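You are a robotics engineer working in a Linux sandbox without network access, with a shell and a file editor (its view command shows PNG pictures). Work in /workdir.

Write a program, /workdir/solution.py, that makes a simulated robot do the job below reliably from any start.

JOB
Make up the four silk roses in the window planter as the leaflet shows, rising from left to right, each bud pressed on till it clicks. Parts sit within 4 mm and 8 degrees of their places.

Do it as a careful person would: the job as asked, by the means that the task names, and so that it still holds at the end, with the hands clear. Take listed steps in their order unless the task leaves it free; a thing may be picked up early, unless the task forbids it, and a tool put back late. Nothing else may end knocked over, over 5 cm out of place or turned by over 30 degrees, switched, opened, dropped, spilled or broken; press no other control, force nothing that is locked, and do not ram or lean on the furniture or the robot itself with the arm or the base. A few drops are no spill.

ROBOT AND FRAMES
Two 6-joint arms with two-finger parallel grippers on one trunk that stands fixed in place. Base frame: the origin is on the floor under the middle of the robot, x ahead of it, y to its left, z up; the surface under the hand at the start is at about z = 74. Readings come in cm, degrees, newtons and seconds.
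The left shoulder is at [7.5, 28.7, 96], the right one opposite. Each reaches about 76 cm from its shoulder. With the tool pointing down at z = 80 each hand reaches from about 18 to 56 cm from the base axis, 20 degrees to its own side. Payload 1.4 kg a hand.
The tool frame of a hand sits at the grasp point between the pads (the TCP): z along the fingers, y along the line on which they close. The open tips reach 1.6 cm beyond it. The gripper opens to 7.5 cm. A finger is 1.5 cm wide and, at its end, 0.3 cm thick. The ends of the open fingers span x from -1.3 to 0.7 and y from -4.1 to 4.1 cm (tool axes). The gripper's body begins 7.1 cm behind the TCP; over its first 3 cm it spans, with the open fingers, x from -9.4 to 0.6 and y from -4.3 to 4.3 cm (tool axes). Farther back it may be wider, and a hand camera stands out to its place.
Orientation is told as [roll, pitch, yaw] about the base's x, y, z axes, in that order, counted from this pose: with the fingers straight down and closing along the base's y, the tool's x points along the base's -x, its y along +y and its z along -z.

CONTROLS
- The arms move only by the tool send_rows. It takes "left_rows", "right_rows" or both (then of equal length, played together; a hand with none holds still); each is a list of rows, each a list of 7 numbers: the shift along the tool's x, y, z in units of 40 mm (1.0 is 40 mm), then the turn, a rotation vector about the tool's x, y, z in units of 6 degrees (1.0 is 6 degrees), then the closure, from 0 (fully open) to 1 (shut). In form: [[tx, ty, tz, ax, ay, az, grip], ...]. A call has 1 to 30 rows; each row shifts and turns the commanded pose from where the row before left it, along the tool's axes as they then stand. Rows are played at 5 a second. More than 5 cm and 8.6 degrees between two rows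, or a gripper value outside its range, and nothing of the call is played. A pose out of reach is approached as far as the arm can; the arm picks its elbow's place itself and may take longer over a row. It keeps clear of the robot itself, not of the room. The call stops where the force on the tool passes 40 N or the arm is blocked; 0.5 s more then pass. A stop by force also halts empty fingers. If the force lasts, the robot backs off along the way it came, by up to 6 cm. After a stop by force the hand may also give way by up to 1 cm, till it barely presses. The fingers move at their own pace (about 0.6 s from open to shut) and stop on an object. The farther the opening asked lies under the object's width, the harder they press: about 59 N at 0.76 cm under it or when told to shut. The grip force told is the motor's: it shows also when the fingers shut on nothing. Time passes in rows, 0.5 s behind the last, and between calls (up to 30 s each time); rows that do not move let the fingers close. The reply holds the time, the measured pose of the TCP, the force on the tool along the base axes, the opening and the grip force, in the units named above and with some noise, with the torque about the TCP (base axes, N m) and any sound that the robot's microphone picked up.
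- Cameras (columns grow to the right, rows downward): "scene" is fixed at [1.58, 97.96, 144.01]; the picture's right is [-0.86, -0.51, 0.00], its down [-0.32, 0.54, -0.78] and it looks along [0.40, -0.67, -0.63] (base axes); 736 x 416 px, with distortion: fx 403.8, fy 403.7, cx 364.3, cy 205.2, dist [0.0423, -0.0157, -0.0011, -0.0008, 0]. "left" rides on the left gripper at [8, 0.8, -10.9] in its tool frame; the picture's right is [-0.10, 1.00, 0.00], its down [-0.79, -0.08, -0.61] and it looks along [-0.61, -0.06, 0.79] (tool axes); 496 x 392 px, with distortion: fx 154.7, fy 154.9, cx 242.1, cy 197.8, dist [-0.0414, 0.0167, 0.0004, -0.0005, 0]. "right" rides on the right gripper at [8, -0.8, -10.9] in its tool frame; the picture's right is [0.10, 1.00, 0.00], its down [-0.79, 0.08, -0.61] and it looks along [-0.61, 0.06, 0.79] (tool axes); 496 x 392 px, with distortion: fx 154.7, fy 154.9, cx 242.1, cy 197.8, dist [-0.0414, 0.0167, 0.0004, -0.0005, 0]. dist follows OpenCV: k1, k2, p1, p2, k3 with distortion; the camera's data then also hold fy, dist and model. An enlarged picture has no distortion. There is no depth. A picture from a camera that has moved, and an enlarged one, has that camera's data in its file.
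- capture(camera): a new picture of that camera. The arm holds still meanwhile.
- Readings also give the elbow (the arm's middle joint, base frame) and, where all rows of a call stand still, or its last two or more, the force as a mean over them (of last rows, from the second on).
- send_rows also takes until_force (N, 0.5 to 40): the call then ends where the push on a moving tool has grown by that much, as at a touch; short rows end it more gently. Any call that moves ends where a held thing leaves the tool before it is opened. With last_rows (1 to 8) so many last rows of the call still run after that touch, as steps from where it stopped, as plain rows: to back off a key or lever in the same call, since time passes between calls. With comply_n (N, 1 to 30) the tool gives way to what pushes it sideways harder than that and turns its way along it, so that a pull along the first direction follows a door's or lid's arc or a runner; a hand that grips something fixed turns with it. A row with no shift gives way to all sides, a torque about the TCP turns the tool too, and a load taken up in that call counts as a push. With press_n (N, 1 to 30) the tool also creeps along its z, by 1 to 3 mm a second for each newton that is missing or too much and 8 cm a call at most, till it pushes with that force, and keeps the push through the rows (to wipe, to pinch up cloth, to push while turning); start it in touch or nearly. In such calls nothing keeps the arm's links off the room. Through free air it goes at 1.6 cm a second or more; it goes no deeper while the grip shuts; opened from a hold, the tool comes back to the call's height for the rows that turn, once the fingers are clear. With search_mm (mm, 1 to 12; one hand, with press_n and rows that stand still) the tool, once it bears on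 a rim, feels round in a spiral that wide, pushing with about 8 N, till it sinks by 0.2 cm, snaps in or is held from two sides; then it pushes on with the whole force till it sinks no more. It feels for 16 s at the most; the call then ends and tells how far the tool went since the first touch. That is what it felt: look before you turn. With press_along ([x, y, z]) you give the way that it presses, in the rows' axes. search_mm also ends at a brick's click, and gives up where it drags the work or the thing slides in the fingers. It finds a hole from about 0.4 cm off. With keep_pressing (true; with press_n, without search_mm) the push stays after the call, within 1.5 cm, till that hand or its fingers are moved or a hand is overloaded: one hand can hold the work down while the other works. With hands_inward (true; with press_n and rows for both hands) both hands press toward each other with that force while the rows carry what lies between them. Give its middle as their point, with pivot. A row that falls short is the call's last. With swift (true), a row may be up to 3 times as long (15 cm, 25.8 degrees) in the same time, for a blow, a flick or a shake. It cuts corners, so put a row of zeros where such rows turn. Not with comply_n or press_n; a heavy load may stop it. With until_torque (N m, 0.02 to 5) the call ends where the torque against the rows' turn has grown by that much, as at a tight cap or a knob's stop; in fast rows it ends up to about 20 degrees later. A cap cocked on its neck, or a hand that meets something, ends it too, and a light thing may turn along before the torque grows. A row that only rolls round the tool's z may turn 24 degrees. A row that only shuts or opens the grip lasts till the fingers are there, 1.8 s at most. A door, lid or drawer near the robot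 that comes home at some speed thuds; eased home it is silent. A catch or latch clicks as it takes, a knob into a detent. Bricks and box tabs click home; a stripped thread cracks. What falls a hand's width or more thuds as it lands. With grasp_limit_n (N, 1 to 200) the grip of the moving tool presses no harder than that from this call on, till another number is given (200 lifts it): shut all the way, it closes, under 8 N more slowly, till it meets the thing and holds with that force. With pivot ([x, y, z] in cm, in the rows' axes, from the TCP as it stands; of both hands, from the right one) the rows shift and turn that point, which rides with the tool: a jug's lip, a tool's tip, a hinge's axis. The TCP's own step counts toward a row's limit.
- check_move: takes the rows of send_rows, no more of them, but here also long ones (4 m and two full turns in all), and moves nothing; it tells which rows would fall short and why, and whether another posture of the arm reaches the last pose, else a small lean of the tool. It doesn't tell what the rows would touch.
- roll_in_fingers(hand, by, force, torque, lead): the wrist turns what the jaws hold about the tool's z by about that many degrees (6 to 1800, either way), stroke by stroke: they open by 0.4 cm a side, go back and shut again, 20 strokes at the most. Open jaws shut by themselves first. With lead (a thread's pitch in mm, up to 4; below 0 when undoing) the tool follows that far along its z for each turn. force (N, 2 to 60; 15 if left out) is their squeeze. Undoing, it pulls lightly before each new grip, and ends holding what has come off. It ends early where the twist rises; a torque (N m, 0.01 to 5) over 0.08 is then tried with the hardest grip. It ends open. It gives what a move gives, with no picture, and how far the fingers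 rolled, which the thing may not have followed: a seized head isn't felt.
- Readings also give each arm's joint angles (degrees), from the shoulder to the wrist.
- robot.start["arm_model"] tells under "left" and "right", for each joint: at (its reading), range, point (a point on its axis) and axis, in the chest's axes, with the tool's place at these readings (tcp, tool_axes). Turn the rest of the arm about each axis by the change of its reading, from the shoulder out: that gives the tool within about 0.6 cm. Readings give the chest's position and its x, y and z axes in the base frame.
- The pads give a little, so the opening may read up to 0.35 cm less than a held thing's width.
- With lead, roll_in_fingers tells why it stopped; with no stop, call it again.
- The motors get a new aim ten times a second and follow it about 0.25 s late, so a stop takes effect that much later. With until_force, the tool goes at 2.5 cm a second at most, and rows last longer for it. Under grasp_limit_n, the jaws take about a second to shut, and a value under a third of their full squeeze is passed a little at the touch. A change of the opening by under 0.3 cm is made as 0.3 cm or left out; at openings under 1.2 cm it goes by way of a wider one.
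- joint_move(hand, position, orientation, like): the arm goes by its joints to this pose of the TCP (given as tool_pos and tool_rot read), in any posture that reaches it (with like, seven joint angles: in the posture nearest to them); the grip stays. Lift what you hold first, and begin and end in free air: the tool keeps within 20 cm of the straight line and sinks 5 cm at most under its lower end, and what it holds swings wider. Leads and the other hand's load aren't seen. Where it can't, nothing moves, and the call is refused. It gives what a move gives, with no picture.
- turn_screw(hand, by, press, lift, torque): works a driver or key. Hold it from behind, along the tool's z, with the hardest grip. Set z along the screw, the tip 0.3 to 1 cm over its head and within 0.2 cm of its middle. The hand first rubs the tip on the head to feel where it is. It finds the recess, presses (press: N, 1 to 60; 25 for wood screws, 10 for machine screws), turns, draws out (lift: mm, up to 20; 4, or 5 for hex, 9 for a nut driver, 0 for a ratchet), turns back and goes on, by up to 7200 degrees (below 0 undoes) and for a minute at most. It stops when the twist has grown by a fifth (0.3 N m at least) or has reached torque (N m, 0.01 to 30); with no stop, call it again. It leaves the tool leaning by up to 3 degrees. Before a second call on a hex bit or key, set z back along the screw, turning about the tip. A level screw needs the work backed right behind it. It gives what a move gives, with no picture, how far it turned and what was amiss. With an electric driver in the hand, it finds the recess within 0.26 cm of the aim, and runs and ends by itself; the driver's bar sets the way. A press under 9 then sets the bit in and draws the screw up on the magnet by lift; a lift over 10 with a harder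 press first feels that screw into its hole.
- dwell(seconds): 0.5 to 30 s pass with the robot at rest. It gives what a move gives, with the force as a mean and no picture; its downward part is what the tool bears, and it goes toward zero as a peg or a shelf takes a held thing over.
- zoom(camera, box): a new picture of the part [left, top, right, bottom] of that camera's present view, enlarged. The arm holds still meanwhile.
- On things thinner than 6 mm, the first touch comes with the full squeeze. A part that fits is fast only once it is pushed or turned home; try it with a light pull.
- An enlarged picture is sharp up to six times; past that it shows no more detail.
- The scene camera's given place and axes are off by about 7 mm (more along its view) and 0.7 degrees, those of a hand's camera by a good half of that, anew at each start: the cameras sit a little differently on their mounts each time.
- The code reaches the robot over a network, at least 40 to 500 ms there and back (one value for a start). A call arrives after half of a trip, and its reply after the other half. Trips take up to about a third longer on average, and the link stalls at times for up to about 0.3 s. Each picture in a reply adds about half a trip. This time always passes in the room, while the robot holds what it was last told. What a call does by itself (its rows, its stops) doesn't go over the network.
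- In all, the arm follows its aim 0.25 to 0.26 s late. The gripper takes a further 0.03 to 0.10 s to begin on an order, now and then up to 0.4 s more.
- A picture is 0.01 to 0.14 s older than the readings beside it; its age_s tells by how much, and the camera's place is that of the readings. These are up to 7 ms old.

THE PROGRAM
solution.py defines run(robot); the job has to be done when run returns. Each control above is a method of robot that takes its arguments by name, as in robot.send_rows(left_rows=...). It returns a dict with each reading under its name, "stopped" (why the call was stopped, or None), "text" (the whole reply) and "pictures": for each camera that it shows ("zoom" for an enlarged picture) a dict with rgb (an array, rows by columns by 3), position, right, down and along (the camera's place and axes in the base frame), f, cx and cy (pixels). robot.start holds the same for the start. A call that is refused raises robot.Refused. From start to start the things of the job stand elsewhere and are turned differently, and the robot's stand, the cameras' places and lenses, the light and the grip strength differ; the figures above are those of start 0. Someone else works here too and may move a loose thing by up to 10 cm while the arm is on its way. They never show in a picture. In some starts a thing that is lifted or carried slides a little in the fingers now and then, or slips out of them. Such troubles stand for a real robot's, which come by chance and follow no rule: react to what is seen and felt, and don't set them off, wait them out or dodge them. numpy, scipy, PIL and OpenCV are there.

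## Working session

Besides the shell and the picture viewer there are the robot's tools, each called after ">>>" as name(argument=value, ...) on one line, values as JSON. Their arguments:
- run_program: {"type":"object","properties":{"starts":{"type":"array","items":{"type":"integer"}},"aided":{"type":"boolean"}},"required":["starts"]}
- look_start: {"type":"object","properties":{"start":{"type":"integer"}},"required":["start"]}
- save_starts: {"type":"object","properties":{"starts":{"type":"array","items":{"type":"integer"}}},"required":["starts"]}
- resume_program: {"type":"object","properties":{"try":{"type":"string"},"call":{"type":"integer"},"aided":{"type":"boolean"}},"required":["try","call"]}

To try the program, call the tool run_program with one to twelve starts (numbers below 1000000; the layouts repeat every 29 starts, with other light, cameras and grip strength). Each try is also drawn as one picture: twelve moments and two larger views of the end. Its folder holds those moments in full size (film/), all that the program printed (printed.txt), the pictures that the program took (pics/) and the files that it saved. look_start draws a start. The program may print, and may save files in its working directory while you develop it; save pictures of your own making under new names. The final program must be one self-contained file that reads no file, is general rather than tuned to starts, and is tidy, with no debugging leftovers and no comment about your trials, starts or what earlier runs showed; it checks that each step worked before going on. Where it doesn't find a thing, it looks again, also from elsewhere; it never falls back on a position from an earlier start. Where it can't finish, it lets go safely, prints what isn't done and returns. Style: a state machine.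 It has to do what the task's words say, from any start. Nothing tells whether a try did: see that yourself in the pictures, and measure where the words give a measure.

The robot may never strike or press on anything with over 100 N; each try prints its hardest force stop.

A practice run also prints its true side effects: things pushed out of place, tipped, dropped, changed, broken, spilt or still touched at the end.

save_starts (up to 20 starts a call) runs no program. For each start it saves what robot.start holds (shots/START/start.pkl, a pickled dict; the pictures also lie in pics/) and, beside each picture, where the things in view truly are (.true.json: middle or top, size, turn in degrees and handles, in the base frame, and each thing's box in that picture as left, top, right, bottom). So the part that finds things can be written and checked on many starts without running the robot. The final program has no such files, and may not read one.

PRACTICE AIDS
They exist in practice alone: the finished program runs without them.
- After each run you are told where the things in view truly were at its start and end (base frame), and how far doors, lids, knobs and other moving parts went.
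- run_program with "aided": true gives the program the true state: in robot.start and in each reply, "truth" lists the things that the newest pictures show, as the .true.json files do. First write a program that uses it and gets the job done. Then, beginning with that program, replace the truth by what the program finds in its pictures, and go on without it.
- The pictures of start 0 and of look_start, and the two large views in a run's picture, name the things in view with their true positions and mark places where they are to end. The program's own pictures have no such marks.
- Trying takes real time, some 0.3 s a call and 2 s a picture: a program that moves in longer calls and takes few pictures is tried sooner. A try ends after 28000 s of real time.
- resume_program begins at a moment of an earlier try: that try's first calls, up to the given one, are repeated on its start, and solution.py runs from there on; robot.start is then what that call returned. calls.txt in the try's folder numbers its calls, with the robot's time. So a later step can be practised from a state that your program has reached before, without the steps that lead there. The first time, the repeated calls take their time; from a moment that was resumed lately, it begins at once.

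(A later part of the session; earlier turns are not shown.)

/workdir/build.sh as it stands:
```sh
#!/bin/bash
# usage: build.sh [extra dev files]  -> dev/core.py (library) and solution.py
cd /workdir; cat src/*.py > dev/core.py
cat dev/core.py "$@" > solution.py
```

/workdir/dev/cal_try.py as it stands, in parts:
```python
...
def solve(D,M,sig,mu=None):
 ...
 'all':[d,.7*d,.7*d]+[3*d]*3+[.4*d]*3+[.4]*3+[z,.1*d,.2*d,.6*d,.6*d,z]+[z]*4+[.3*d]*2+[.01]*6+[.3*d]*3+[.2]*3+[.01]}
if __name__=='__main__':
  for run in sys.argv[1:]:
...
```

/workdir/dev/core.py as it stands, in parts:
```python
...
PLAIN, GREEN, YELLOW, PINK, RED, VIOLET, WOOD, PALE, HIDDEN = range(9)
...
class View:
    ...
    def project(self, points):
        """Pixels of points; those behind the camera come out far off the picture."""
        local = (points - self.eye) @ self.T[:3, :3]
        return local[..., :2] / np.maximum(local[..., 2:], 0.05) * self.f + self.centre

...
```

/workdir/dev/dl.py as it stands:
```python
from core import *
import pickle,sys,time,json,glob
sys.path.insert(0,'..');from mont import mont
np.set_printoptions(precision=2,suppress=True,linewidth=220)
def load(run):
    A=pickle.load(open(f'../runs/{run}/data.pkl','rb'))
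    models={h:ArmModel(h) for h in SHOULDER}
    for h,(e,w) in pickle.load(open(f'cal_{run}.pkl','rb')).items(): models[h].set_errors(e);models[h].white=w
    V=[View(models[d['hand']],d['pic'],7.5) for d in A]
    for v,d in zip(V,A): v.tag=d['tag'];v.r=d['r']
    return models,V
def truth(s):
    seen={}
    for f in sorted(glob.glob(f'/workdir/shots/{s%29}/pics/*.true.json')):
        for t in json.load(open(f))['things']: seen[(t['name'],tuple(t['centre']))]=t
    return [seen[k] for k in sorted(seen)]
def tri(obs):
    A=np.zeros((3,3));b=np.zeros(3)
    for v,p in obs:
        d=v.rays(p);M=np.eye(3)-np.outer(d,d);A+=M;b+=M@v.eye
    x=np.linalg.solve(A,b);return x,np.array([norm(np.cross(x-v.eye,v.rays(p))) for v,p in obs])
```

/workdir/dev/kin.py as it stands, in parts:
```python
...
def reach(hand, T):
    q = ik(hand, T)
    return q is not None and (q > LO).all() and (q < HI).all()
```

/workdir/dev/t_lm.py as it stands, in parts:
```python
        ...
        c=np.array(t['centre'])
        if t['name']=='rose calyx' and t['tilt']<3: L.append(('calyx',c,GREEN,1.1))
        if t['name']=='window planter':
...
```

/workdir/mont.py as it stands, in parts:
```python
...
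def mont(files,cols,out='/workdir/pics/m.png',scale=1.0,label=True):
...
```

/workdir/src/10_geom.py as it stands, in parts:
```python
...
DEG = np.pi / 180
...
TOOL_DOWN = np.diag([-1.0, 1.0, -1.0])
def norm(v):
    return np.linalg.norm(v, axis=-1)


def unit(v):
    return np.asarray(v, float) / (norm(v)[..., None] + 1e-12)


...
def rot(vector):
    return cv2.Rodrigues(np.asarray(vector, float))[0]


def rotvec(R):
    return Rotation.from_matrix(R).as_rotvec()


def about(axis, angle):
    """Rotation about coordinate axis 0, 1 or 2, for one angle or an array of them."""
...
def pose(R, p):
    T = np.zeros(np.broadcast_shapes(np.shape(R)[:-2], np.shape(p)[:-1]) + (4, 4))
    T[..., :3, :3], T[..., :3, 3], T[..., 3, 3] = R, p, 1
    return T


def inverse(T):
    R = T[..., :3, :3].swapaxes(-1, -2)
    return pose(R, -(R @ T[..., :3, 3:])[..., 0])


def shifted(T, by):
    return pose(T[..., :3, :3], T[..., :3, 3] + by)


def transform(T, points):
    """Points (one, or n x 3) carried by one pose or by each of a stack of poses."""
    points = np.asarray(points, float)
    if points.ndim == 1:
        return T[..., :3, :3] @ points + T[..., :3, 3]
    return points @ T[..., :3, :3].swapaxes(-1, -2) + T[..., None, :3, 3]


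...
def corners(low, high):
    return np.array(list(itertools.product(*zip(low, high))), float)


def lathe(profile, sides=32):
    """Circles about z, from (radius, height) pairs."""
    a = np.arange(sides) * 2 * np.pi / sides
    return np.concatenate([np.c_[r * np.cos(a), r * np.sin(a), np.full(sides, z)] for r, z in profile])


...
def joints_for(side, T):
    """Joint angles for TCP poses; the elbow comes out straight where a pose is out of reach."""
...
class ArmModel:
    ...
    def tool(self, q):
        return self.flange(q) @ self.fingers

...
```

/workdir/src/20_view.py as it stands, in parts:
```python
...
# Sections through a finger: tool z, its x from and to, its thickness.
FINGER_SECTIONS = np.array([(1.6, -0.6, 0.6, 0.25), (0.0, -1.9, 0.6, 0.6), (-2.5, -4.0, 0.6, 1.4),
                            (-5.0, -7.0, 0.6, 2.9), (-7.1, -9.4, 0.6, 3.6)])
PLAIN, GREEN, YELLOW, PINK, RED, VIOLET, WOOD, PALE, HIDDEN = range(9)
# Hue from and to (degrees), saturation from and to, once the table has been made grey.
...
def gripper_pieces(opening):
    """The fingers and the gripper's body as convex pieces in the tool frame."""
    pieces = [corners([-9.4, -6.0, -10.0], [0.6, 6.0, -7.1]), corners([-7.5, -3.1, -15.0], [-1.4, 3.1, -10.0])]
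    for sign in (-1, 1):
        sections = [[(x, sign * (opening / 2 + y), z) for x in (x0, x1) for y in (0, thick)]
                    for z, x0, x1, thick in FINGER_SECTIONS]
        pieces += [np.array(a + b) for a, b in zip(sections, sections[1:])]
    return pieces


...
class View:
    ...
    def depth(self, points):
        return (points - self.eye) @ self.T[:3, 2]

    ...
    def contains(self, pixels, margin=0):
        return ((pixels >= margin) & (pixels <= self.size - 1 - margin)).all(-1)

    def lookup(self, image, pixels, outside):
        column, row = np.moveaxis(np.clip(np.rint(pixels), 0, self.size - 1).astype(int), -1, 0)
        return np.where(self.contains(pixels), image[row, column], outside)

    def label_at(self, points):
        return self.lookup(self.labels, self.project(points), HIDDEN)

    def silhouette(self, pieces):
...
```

```bash
cd /workdir/dev; cat >> dl.py <<'E'
def plane_view(v,o,ex,ey,w,h,s=60,grid=True):
    """warp picture onto plane o+a*ex+b*ey, a in w, b in h (b up)"""
    a,b=np.meshgrid(np.arange(w[0],w[1],1/s),np.arange(h[1],h[0],-1/s))
    px=v.project(o+a[...,None]*ex+b[...,None]*ey).astype(np.float32)
    im=cv2.remap(v.rgb[...,::-1].copy(),px[...,0],px[...,1],cv2.INTER_CUBIC);im=(255*(im/255.)**.7).astype(np.uint8)
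    if grid:
        for x in np.arange(np.ceil(w[0]),w[1]):
            im[::3,int(round((x-w[0])*s))]=(255,255,0);cv2.putText(im,f'{x:.0f}',(int((x-w[0])*s)+2,10),0,.35,(0,0,255))
        for y in np.arange(np.floor(h[1]),h[0],-1):
            im[int(round((h[1]-y)*s)),::3]=(255,255,0);cv2.putText(im,f'{y:.0f}',(0,int((h[1]-y)*s)-2),0,.35,(0,0,255))
    return im
E
cat > m1.py <<'E'
from dl import *
models,V=load('006_start0')
def left_tool(v):
    r=v.r;T=pose(Rotation.from_euler('xyz',r['left_tool_rot'],degrees=True).as_matrix()@TOOL_DOWN,r['left_tool_pos']);return models['left'].tool(joints_for('left',T))
T=left_tool(V[73]);a=plane_view(V[73],transform(T,[0,-3.75,0]),-T[:3,0],-T[:3,2],(-2,8),(-3,9),50)
T=left_tool(V[75]);b=plane_view(V[75],transform(T,[0,0,0]),T[:3,1],-T[:3,2],(-9,9),(-3,15),33)
T=left_tool(V[78]);c=plane_view(V[78],transform(T,[0,0,0]),-T[:3,0],-T[:3,2],(-13,16),(-3,27),20)
cv2.imwrite('../pics/m.png',np.hstack([x[:594] for x in (a,b,c)]))
E
python3 m1.py
```

```text
(no output)
```

View /workdir/pics/m.png

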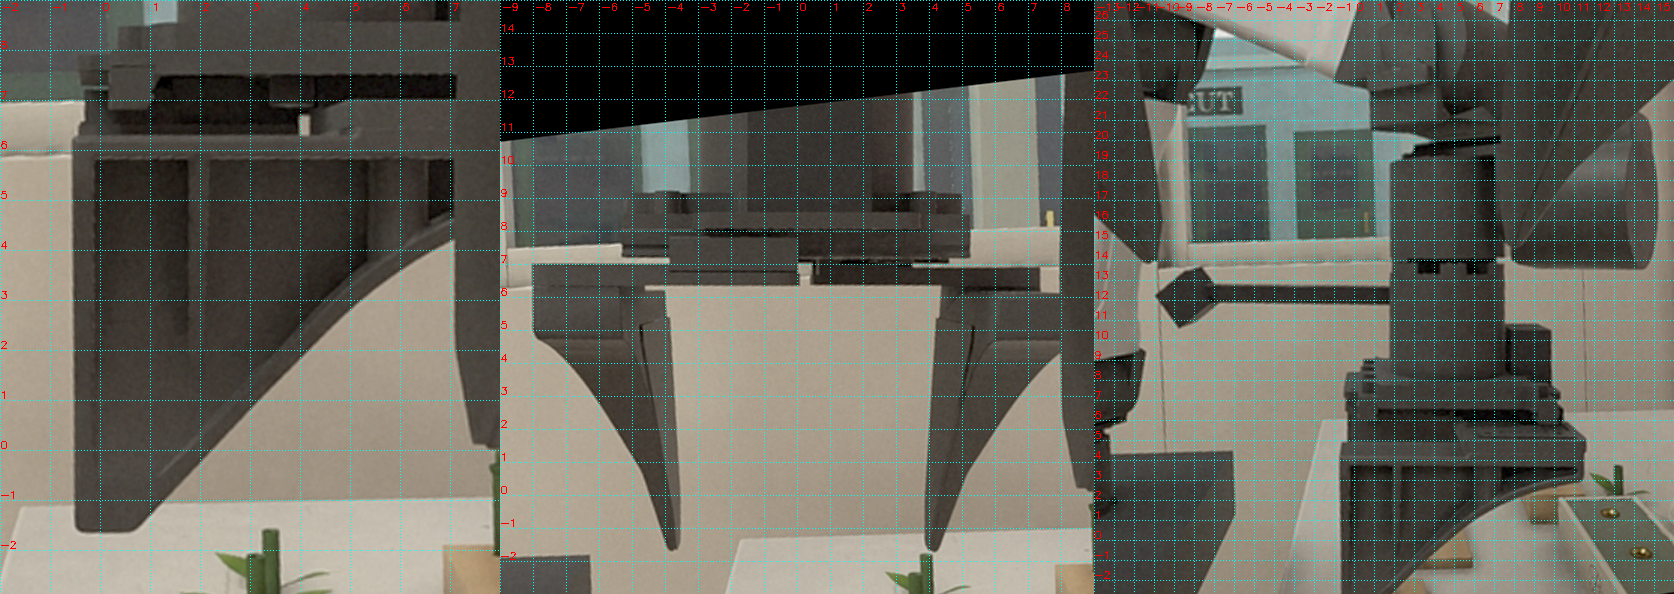

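```bash
cd /workdir && python3 - <<'E'
s=open('src/20_view.py').read()
a=s.index("FINGER_SECTIONS =");b=s.index("PLAIN, GREEN")
s=s[:a]+'''FINGER_SECTIONS = np.array([(1.6, -0.7, 0.55, 0.35), (-0.75, -2.9, 0.55, 1.2), (-2.9, -5.0, 0.55, 2.5),
                            (-4.6, -9.3, 0.55, 4.0), (-7.0, -9.3, 0.55, 4.0)])
'''+s[b:]
s=s.replace("corners([-9.4, -6.0, -10.0], [0.6, 6.0, -7.1]), corners([-7.5, -3.1, -15.0], [-1.4, 3.1, -10.0])","corners([-9.4, -5.0, -9.0], [0.6, 5.0, -6.3]), corners([-7.4, -3.0, -15.0], [-1.4, 3.0, -9.0])")
open('src/20_view.py','w').write(s)
E
cat > src/40_shapes.py <<'E'
# ---------------------------------------------------------------------------------------------
# The kit's parts. Each has its origin at the middle of its foot and z along its hole.
# ---------------------------------------------------------------------------------------------

def leaf(heading, root, tip, width, twist, arch, peak):
    """A blade from root to tip (each radius and height), as two convex halves."""
    s = np.linspace(0, 1, 11)[:, None]
    root, tip = np.array([root[0], 0, root[1]]), np.array([tip[0], 0, tip[1]])
    face = np.cross(unit(tip - root), Y)
    across, face = np.cos(twist) * Y + np.sin(twist) * face, np.cos(twist) * face - np.sin(twist) * Y
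    rib = root + s * (tip - root) + arch * 4 * s * (1 - s) * face
    half = (width / 2 * np.sin(np.pi * s ** peak) + 0.02) * across
    blade = np.stack([rib - half, rib - 0.04 * face, rib + half], 1) @ about(2, heading).T
    return [blade[:6].reshape(-1, 3), blade[5:].reshape(-1, 3)]


class Shape:
    """A turned body (convex profiles of radius and height) with any leaves on it."""

    def __init__(self, name, profiles, leaves=(), repeat=0.0):
        self.name = name
        self.repeat = repeat             # the turn after which it looks the same; 0 if it is round
        self.body = [lathe(profile) for profile in profiles]
        self.pieces = self.body + list(leaves)
        radii, heights = np.concatenate(profiles).T
        self.radius_at = lambda z: np.interp(z, heights, radii)
        self.height = heights.max()
        self.middle = self.height / 2 * Z
        rings = [(self.radius_at(z), z) for z in np.linspace(0, self.height, int(self.height / 0.4) + 1)]
        self.core = np.concatenate([lathe([(r, z)], int(r * 14) + 3) for r, z in rings])
        self.frill = np.concatenate([np.zeros((0, 3)), *leaves])
        self.skin = np.concatenate([self.core, self.frill])
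        self.extent = norm(self.skin - self.middle).max()


SPIKE = 7.2                              # a stem's thin end, from its collar to its tip


def stem_shape(name, length):
    collar = length - SPIKE
    return Shape(name, [[(0.25, 0), (0.4, 0.2), (0.4, collar - 0.6)],
                        [(0.4, collar - 0.6), (0.6, collar - 0.3), (0.6, collar)],
                        [(0.25, collar), (0.25, length - 0.25), (0.18, length - 0.07), (0.03, length)]])


STEMS = [stem_shape(f"{name} stem", 13.2 + 2 * i) for i, name in enumerate(("short", "middle", "tall", "tallest"))]
SPRIG = Shape("leaf sprig", [[(0.55, 0), (0.55, 4.0)]],
              leaf(90 * DEG, (0.5, 0.7), (4.2, 2.4), 2.3, 0.5, 0.2, 0.9)
              + leaf(-90 * DEG, (0.5, 0.7), (4.2, 1.6), 2.3, 0.5, 0.2, 0.9), 360 * DEG)
CALYX = Shape("calyx", [[(0.6, 0), (0.88, 0.4), (0.88, 1.6)]],
              [half for k in range(5) for half in leaf(k * 72 * DEG, (0.8, 1.4), (1.8, 1.15), 0.6, 0, 0.03, 0.9)],
              72 * DEG)
RING = Shape("petal ring", [[(1.1, 0), (1.9, 0.6), (2.45, 1.2), (2.65, 1.95), (2.3, 2.35)]])
BUD = Shape("bud", [[(0.75, 0), (1.35, 1.1), (1.55, 2.2), (1.55, 3.7), (1.2, 3.9)]])

PLANTER_LOW, PLANTER_HIGH = np.array([-16.0, -4.0, 0.0]), np.array([16.0, 4.0, 5.0])
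SOCKETS = np.array([[x, 0.0, 4.7] for x in (-12, -4, 4, 12)])      # from left to right
SOCKET_RIMS = [lathe([(0.9, -0.1), (0.9, 0)]) + socket for socket in SOCKETS]


# ---------------------------------------------------------------------------------------------
# Fitting a shape's outline to pictures
# ---------------------------------------------------------------------------------------------

def outline(view, pieces, cover=()):
    """Points on the pieces' visible outline, their outward normals in the picture, and their piece."""
    points, normals, owners = [np.zeros((0, 3))], [np.zeros((0, 2))], [np.zeros(0, int)]
    for index, piece in enumerate(pieces):
        pixels = view.project(piece)
        if view.depth(piece).min() < 2 or (pixels.max(0) < 0).any() or (pixels.min(0) > view.size).any():
            continue
        hull = cv2.convexHull(pixels.astype(np.float32), returnPoints=False).ravel()
        following = np.roll(hull, -1)
        edges = pixels[following] - pixels[hull]
        ends = np.cumsum(norm(edges))
        along = np.arange(1.0, ends[-1], 3.0)
        edge = np.searchsorted(ends, along)
        back = ((ends[edge] - along) / norm(edges)[edge])[:, None]
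        points.append(piece[hull[edge]] * back + piece[following[edge]] * (1 - back))
        normals.append(unit(edges[edge, ::-1] * [1, -1]))
        owners.append(np.full(len(edge), index))
    points, normals, owners = map(np.concatenate, (points, normals, owners))
    pixels = view.project(points)
    seen = view.contains(pixels, 4) & (view.label_at(points) != HIDDEN)
    seen &= view.lookup(view.silhouette([*pieces, *cover]), pixels + 2.5 * normals, 0) == 0
    return points[seen], normals[seen], owners[seen]


def edge_offsets(view, pixels, normals, colour, reach):
    """How far out along each normal the colour ends (pixels), and whether it does so within reach."""
    steps = np.arange(-reach - 4, reach + 5)
    labels = view.lookup(view.labels, pixels[:, None] + normals[:, None] * steps[:, None], HIDDEN)
    inside, outside = np.cumsum(labels == colour, 1), np.cumsum((labels != colour) & (labels != HIDDEN), 1)
    places = steps[3:-3] + 0.5
    clarity = np.minimum(inside[:, 3:-3] - inside[:, :-6], outside[:, 6:] - outside[:, 3:-3])
    best = (clarity - 1.5 * abs(places) / (reach + 2)).argmax(1)
    fine = places[best, None] + np.arange(-4, 4.1, 0.5)
    spots = (pixels[:, None] + normals[:, None] * fine[..., None]).astype(np.float32)
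    profile = cv2.remap(view.rgb, spots[..., 0], spots[..., 1], cv2.INTER_LINEAR, borderMode=cv2.BORDER_REPLICATE)
    slope = norm(ndimage.gaussian_filter1d(profile.astype(float), 1.2, axis=1, order=1, mode="nearest"))
    weight = np.maximum(slope - 0.6 * slope.max(1, keepdims=True), 0) + 1e-9
    return (fine * weight).sum(1) / weight.sum(1), clarity[np.arange(len(best)), best] >= 2


@dataclass
class Fit:
    T: np.ndarray
    agreement: float                     # the share of the outline that lies on an edge in the pictures
    length: float                        # how much outline was in sight


def fit_outline(pieces, colour, T, views, spread, slack=0.6, tolerance=0.05, firm=None, cover=(), steps=7):
    """Moves pose T till the outline lies on the colour's edges.

    spread tells how far T may be off: three turns about its own axes, then three shifts along the base's.
    Edges are sought up to slack away. Only the first firm pieces are taken to be exact within tolerance.
    """
    pivot = np.concatenate(pieces[:firm]).mean(0)
    start, prior = T, np.diag(np.asarray(spread, float) ** -2)
    agreement = length = 0.0
    for step in range(steps):
        search = max(slack * 0.55 ** step, 2 * tolerance)
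        centre, R = transform(T, pivot), T[:3, :3]
        H = prior.copy()
        g = -prior @ np.r_[rotvec(start[:3, :3].T @ R), centre - transform(start, pivot)]
        placed = [transform(T, piece) for piece in pieces]
        agreement = length = 0.0
        for view in views:
            points, normals, owners = outline(view, placed, cover)
            if len(points) < 5:
                continue
            pixel = view.depth(points) / view.f
            pixels = view.project(points)
            offsets, found = edge_offsets(view, pixels, normals, colour, int(search / np.median(pixel)) + 2)
            outward = np.c_[normals, -(normals * (pixels - view.centre)).sum(1) / view.f] @ view.T[:3, :3].T
            gaps, outward = offsets * pixel / norm(outward), unit(outward)
            noise = np.hypot(np.where(owners < (firm or len(pieces)), tolerance, 0.12), 0.6 * pixel)
            weight = found / noise ** 2 / (1 + (gaps / np.maximum(1.5 * noise, search / 2)) ** 2) ** 2
            weight *= min(1.0, 30 / len(points))
            J = np.c_[np.cross(points - centre, outward) @ R, outward]
            H += J.T @ (J * weight[:, None])
            g += J.T @ (weight * gaps)
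            agreement += (3 * pixel * (found & (abs(gaps) < 2 * noise))).sum()
            length += 3 * pixel.sum()
        move = np.linalg.solve(H, g)
        R = R @ rot(move[:3])
        T = pose(R, centre + move[3:] - R @ pivot)
    return Fit(T, agreement / (length + 1e-9), length)


E
./build.sh; cd dev; cat >> dl.py <<'E'
def draw(v,pieces,c=None,r=None,size=220,col=(0,0,255)):
    c=np.concatenate(pieces).mean(0) if c is None else c
    r=r or norm(np.concatenate(pieces)-c).max()*1.15
    s=size/2/(r*v.f/v.depth(c));p=v.project(c);A=np.array([[-s,0,size/2+s*p[0]],[0,-s,size/2+s*p[1]]])
    im=cv2.warpAffine(v.rgb[...,::-1].copy(),A,(size,size),flags=cv2.INTER_CUBIC);im=(255*(im/255.)**.75).astype(np.uint8)
    pts=outline(v,pieces)[0]
    for q in v.project(pts)@A[:,:2].T+A[:,2]:
        x,y=np.rint(q).astype(int)
        if 0<=x<size and 0<=y<size: im[y,x]=col;im[y,min(x+1,size-1)]=col
    return im
def true_pose(t,shape):
    return pose(about(2,t['yaw']*DEG),np.array(t['centre'])-shape.middle)
E
cat > m2.py <<'E'
from dl import *
ims=[]
models,V=load('006_start7');V=[v for v in V if v.tag in('s','tip')]
for t in truth(7):
    sh={'leaf sprig':SPRIG,'short rose stem':STEMS[0]}.get(t['name'])
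    if not sh: continue
    T=true_pose(t,sh)
    vs=sorted([v for v in V if v.contains(v.project(T[:3,3]),30) and v.label_at(T[:3,3])!=HIDDEN],key=lambda v:norm(v.eye-T[:3,3])/v.f)
    f=fit_outline(sh.pieces,GREEN,T,vs,[.02,.02,.02,1,1,1],firm=len(sh.body))
    print(t['name'],f.T[:3,3]-T[:3,3],f.agreement)
    ims+=[draw(v,[transform(f.T,p) for p in sh.pieces],size=280) for v in vs[:3]]
mont(ims,6)
E
python3 m2.py
```

```text
leaf sprig [-0.39  0.23 -0.09] 0.6839986374818623
leaf sprig [-0.36  0.4  -0.23] 0.7139787397209013
leaf sprig [-0.23  0.23 -0.66] 0.5876041438026425
leaf sprig [-0.18  0.35 -0.47] 0.408953598008043
short rose stem [-0.37  0.25 -0.58] 0.47208624310232333
```

View /workdir/pics/m.png

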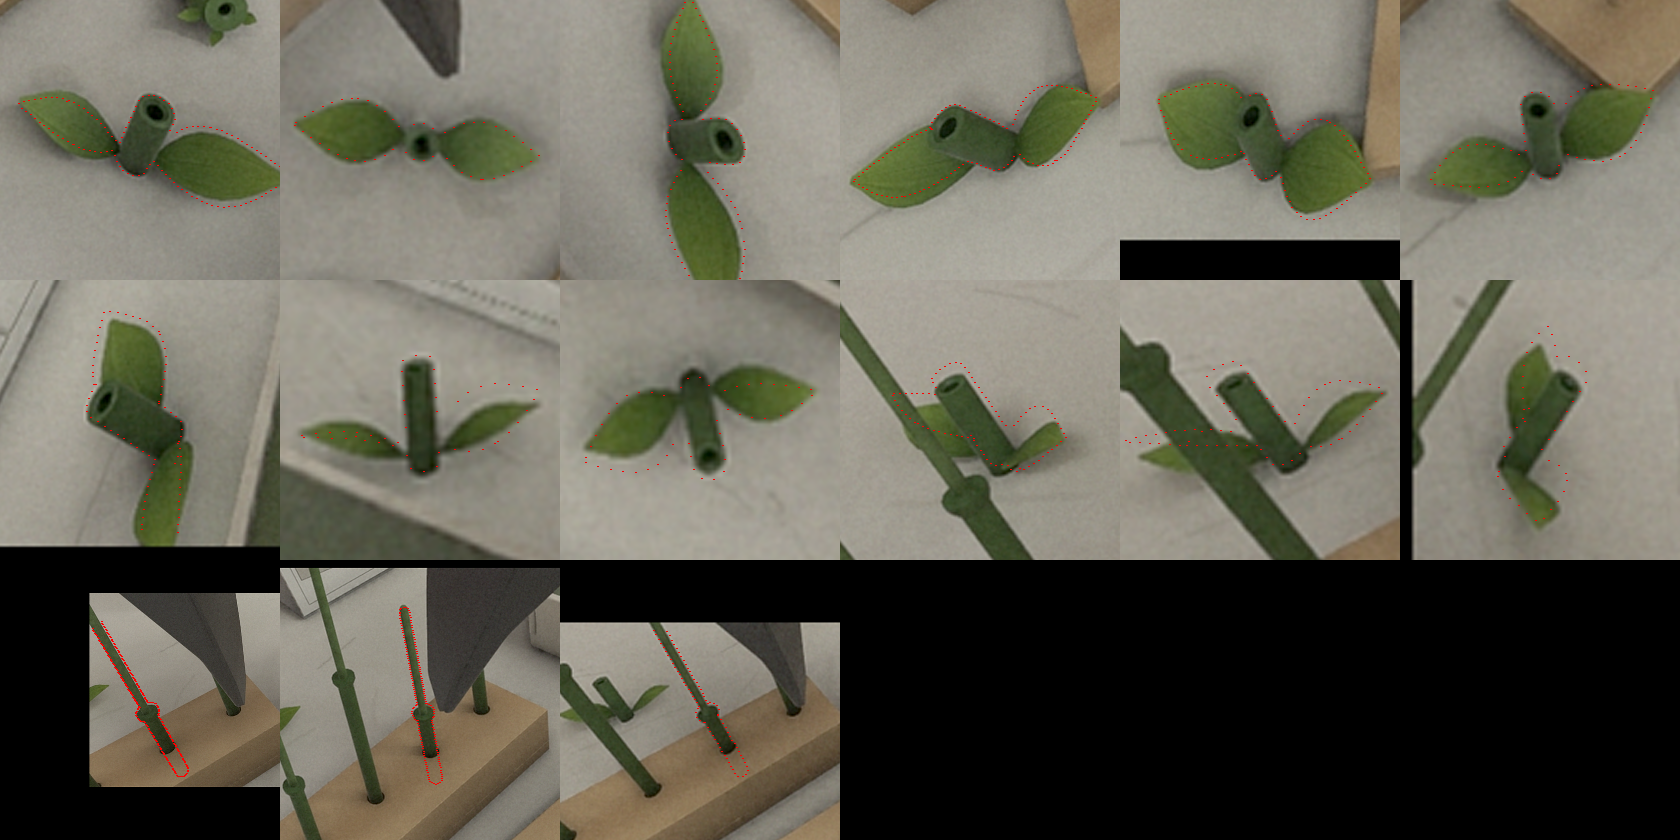

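```bash
cd /workdir/dev; cat > shapefit.py <<'E'
from dl import *
def shapefit(make,p0,sig,inst,iters=14,s0=0.5):
    """inst: list of [T,colour,views,spread]"""
    p=np.array(p0,float);n=len(p);sig=np.array(sig,float)*np.ones(n);T0=[i[0].copy() for i in inst]
    for it in range(iters):
        search=max(s0*.75**it,.08);N=n+6*len(inst);H=np.zeros((N,N));g=np.zeros(N);H[:n,:n]=np.diag(sig**-2);g[:n]=-(p-p0)/sig**2
        P=make(p);dP=[make(p+e*.01) for e in np.eye(n)];allg=[]
        for k,(T,col,views,spread) in enumerate(inst):
            idx=np.r_[:n,n+6*k:n+6*k+6];R=T[:3,:3];H[idx[n:],idx[n:]]+=np.array(spread,float)**-2
            g[idx[n:]]-=np.r_[rotvec(T0[k][:3,:3].T@R),T[:3,3]-T0[k][:3,3]]/np.array(spread,float)**2
            for v in views:
                pts,nor,own=outline(v,[transform(T,x) for x in P])
                if len(pts)<5: continue
                pixel=v.depth(pts)/v.f;px=v.project(pts);off,found=edge_offsets(v,px,nor,col,int(search/np.median(pixel))+2)
                out=np.c_[nor,-(nor*(px-v.centre)).sum(1)/v.f]@v.T[:3,:3].T;gaps=off*pixel/norm(out);out=unit(out);ol=out@R
                Js=np.zeros((len(pts),n))
                for o in set(own):
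                    m=own==o;ex=(ol[m]@P[o].T).argmax(1)
                    near=np.argsort(norm(transform(inverse(T),pts[m])[:,None]-P[o])+30*((ol[m]@P[o].T).max(1)[:,None]-ol[m]@P[o].T),1)[:,0]
                    for j in range(n): Js[m,j]=((dP[j][o]-P[o])[near]*ol[m]).sum(1)/.01
                J=np.c_[Js,np.cross(pts-T[:3,3],out)@R,out];noise=np.hypot(.02,.6*pixel)
                w=found/noise**2/(1+(gaps/np.maximum(1.5*noise,search/2))**2)**2*min(1,100/len(pts))
                H[np.ix_(idx,idx)]+=J.T@(J*w[:,None]);g[idx]+=J.T@(w*gaps);allg.append(gaps[found])
        d=np.linalg.solve(H,g)*.8;p+=d[:n]
        for k,i in enumerate(inst): m=d[n+6*k:n+6*k+6];i[0]=pose(i[0][:3,:3]@rot(m[:3]),i[0][:3,3]+m[3:])
    print('p',p.round(3).tolist(),'mad',np.median(abs(np.concatenate(allg))).round(3));return p
def near(V,c,n=8): return sorted([v for v in V if v.contains(v.project(c),20) and v.label_at(c)!=HIDDEN],key=lambda v:norm(v.eye-c)/v.f)[:n]
mk_sprig=lambda p:[lathe([(p[0],0),(p[0],4)])]+leaf(90*DEG,p[1:3],p[3:5],*p[5:9])+leaf(-90*DEG,p[9:11],p[11:13],*p[13:17])
mk_calyx=lambda p:[lathe([(p[0],0),(p[1],p[2]),(p[3],1.6)])]+[h for k in range(5) for h in leaf(k*72*DEG,p[4:6],p[6:8],*p[8:12])]
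if __name__=='__main__':
    I={'s':[],'c':[],'st':[]};ims=[]
    for s in (0,7,11):
        models,V=load(f'006_start{s}')
        if s==0: V0=V
        for t in truth(s):
            sh,key={'leaf sprig':(SPRIG,'s'),'rose calyx':(CALYX,'c')}.get(t['name'],(0,0))
            if 'stem' in t['name']: sh,key=STEMS[int(round((t['size'][2]-13.2)/2))],'st'
            if not sh or t['tilt']>2: continue
            T=true_pose(t,sh);vs=near(V,np.array(t['centre']))
            f=max([fit_outline(sh.pieces,GREEN,shifted(T,[0,0,-.4])@pose(about(2,a*DEG),[0,0,0]),vs,[.01,.01,.2,1,1,1],slack=.8,firm=len(sh.body)) for a in ((0,18,36,54) if key=='c' else (0,))],key=lambda f:f.agreement)
            if f.agreement>.5: I[key].append([f.T@pose(np.eye(3),[0,0,sh.height if key=='st' else 0]),GREEN,vs,[.01,.01,.2,1,1,1]])
    p=shapefit(mk_sprig,[.55,.5,.7,4.2,2.4,2.1,0,.2,.9,.5,.7,4.2,1.6,2.1,0,.2,.9],.3,I['s'])
    ims+=[draw(v,[transform(i[0],x) for x in mk_sprig(p)],size=280) for i in I['s'][:3] for v in i[2][:2]]
    p=shapefit(mk_calyx,[.6,.88,.4,.88,.8,1.4,1.8,1.15,.6,0,.03,.9],.1,I['c'],s0=.2)
    ims+=[draw(v,[transform(i[0],x) for x in mk_calyx(p)],size=280) for i in (I['c'][0],I['c'][3]) for v in i[2][:2]]
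    mk=lambda p:[lathe([(p[0],-10),(p[0],-p[1]-p[2])]),lathe([(p[3],-p[1]-p[2]),(p[4],-p[1]-p[5]),(p[6],-p[1])]),lathe([(p[7],-p[1]),(p[8],-p[9]),(p[10],0)])]
    p=shapefit(mk,[.4,7.2,.6,.45,.6,.3,.6,.25,.25,.2,.12],.1,I['st'],s0=.3)
    ims+=[draw(i[2][0],[transform(i[0],x) for x in mk(p)],c=transform(i[0],[0,0,z]),r=1.5,size=280) for i in I['st'][1:2] for z in (0,-7.2)]
    for c,sh,col,prof in (((47.3,-15.2,74),RING,YELLOW,[(1.1,0),(1.3,.3),(1.9,.7),(2.4,1.2),(2.65,1.95),(2.3,2.35)]),((38.8,-6.6,74),BUD,RED,[(.75,0),(1.1,.6),(1.35,1.1),(1.55,2.2),(1.55,3.7),(1.2,3.9)])):
        vs=[v for v in V0 if v.tag==sh.name.split()[-1]]
        c=tri([(v,np.argwhere(ndimage.label(v.labels==col)[0]==1+np.bincount(ndimage.label(v.labels==col)[0].ravel())[1:].argmax()).mean(0)[::-1]) for v in vs])[0]
        zs=[z for r,z in prof];mk=lambda p:[lathe(list(zip(p[:6],zs[:4]+list(p[6:]))))]
        inst=[[pose(np.eye(3),[c[0],c[1],73.9]),col,vs,[.01,.01,.01,1,1,.3]]]
        p=shapefit(mk,[r for r,z in prof]+zs[4:],.2,inst);print(inst[0][0][:3,3])
        ims+=[draw(v,[transform(inst[0][0],x) for x in mk(p)],size=280) for v in vs]
    mont(ims,6)
E
python3 shapefit.py
```

```text
p [0.531, 0.448, 0.479, 4.189, 2.021, 2.138, -0.015, 0.259, 0.943, 0.472, 0.478, 4.209, 2.007, 2.144, 0.007, 0.27, 0.917] mad 0.031
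p [0.595, 0.867, 0.346, 0.902, 1.004, 1.372, 1.803, 1.169, 0.553, -0.012, 0.044, 0.518] mad 0.029
p [0.39, 7.253, 0.641, 0.393, 0.564, 0.198, 0.565, 0.209, 0.212, 0.2, 0.22] mad 0.024
p [0.883, 1.3, 2.035, 2.556, 2.833, 2.565, 2.296, 2.494] mad 0.028
[ 46.95 -15.02  73.95]
p [0.842, 1.182, 1.37, 1.573, 1.537, 1.374, 3.46, 3.587] mad 0.024
[40.64 -6.67 74.14]
```

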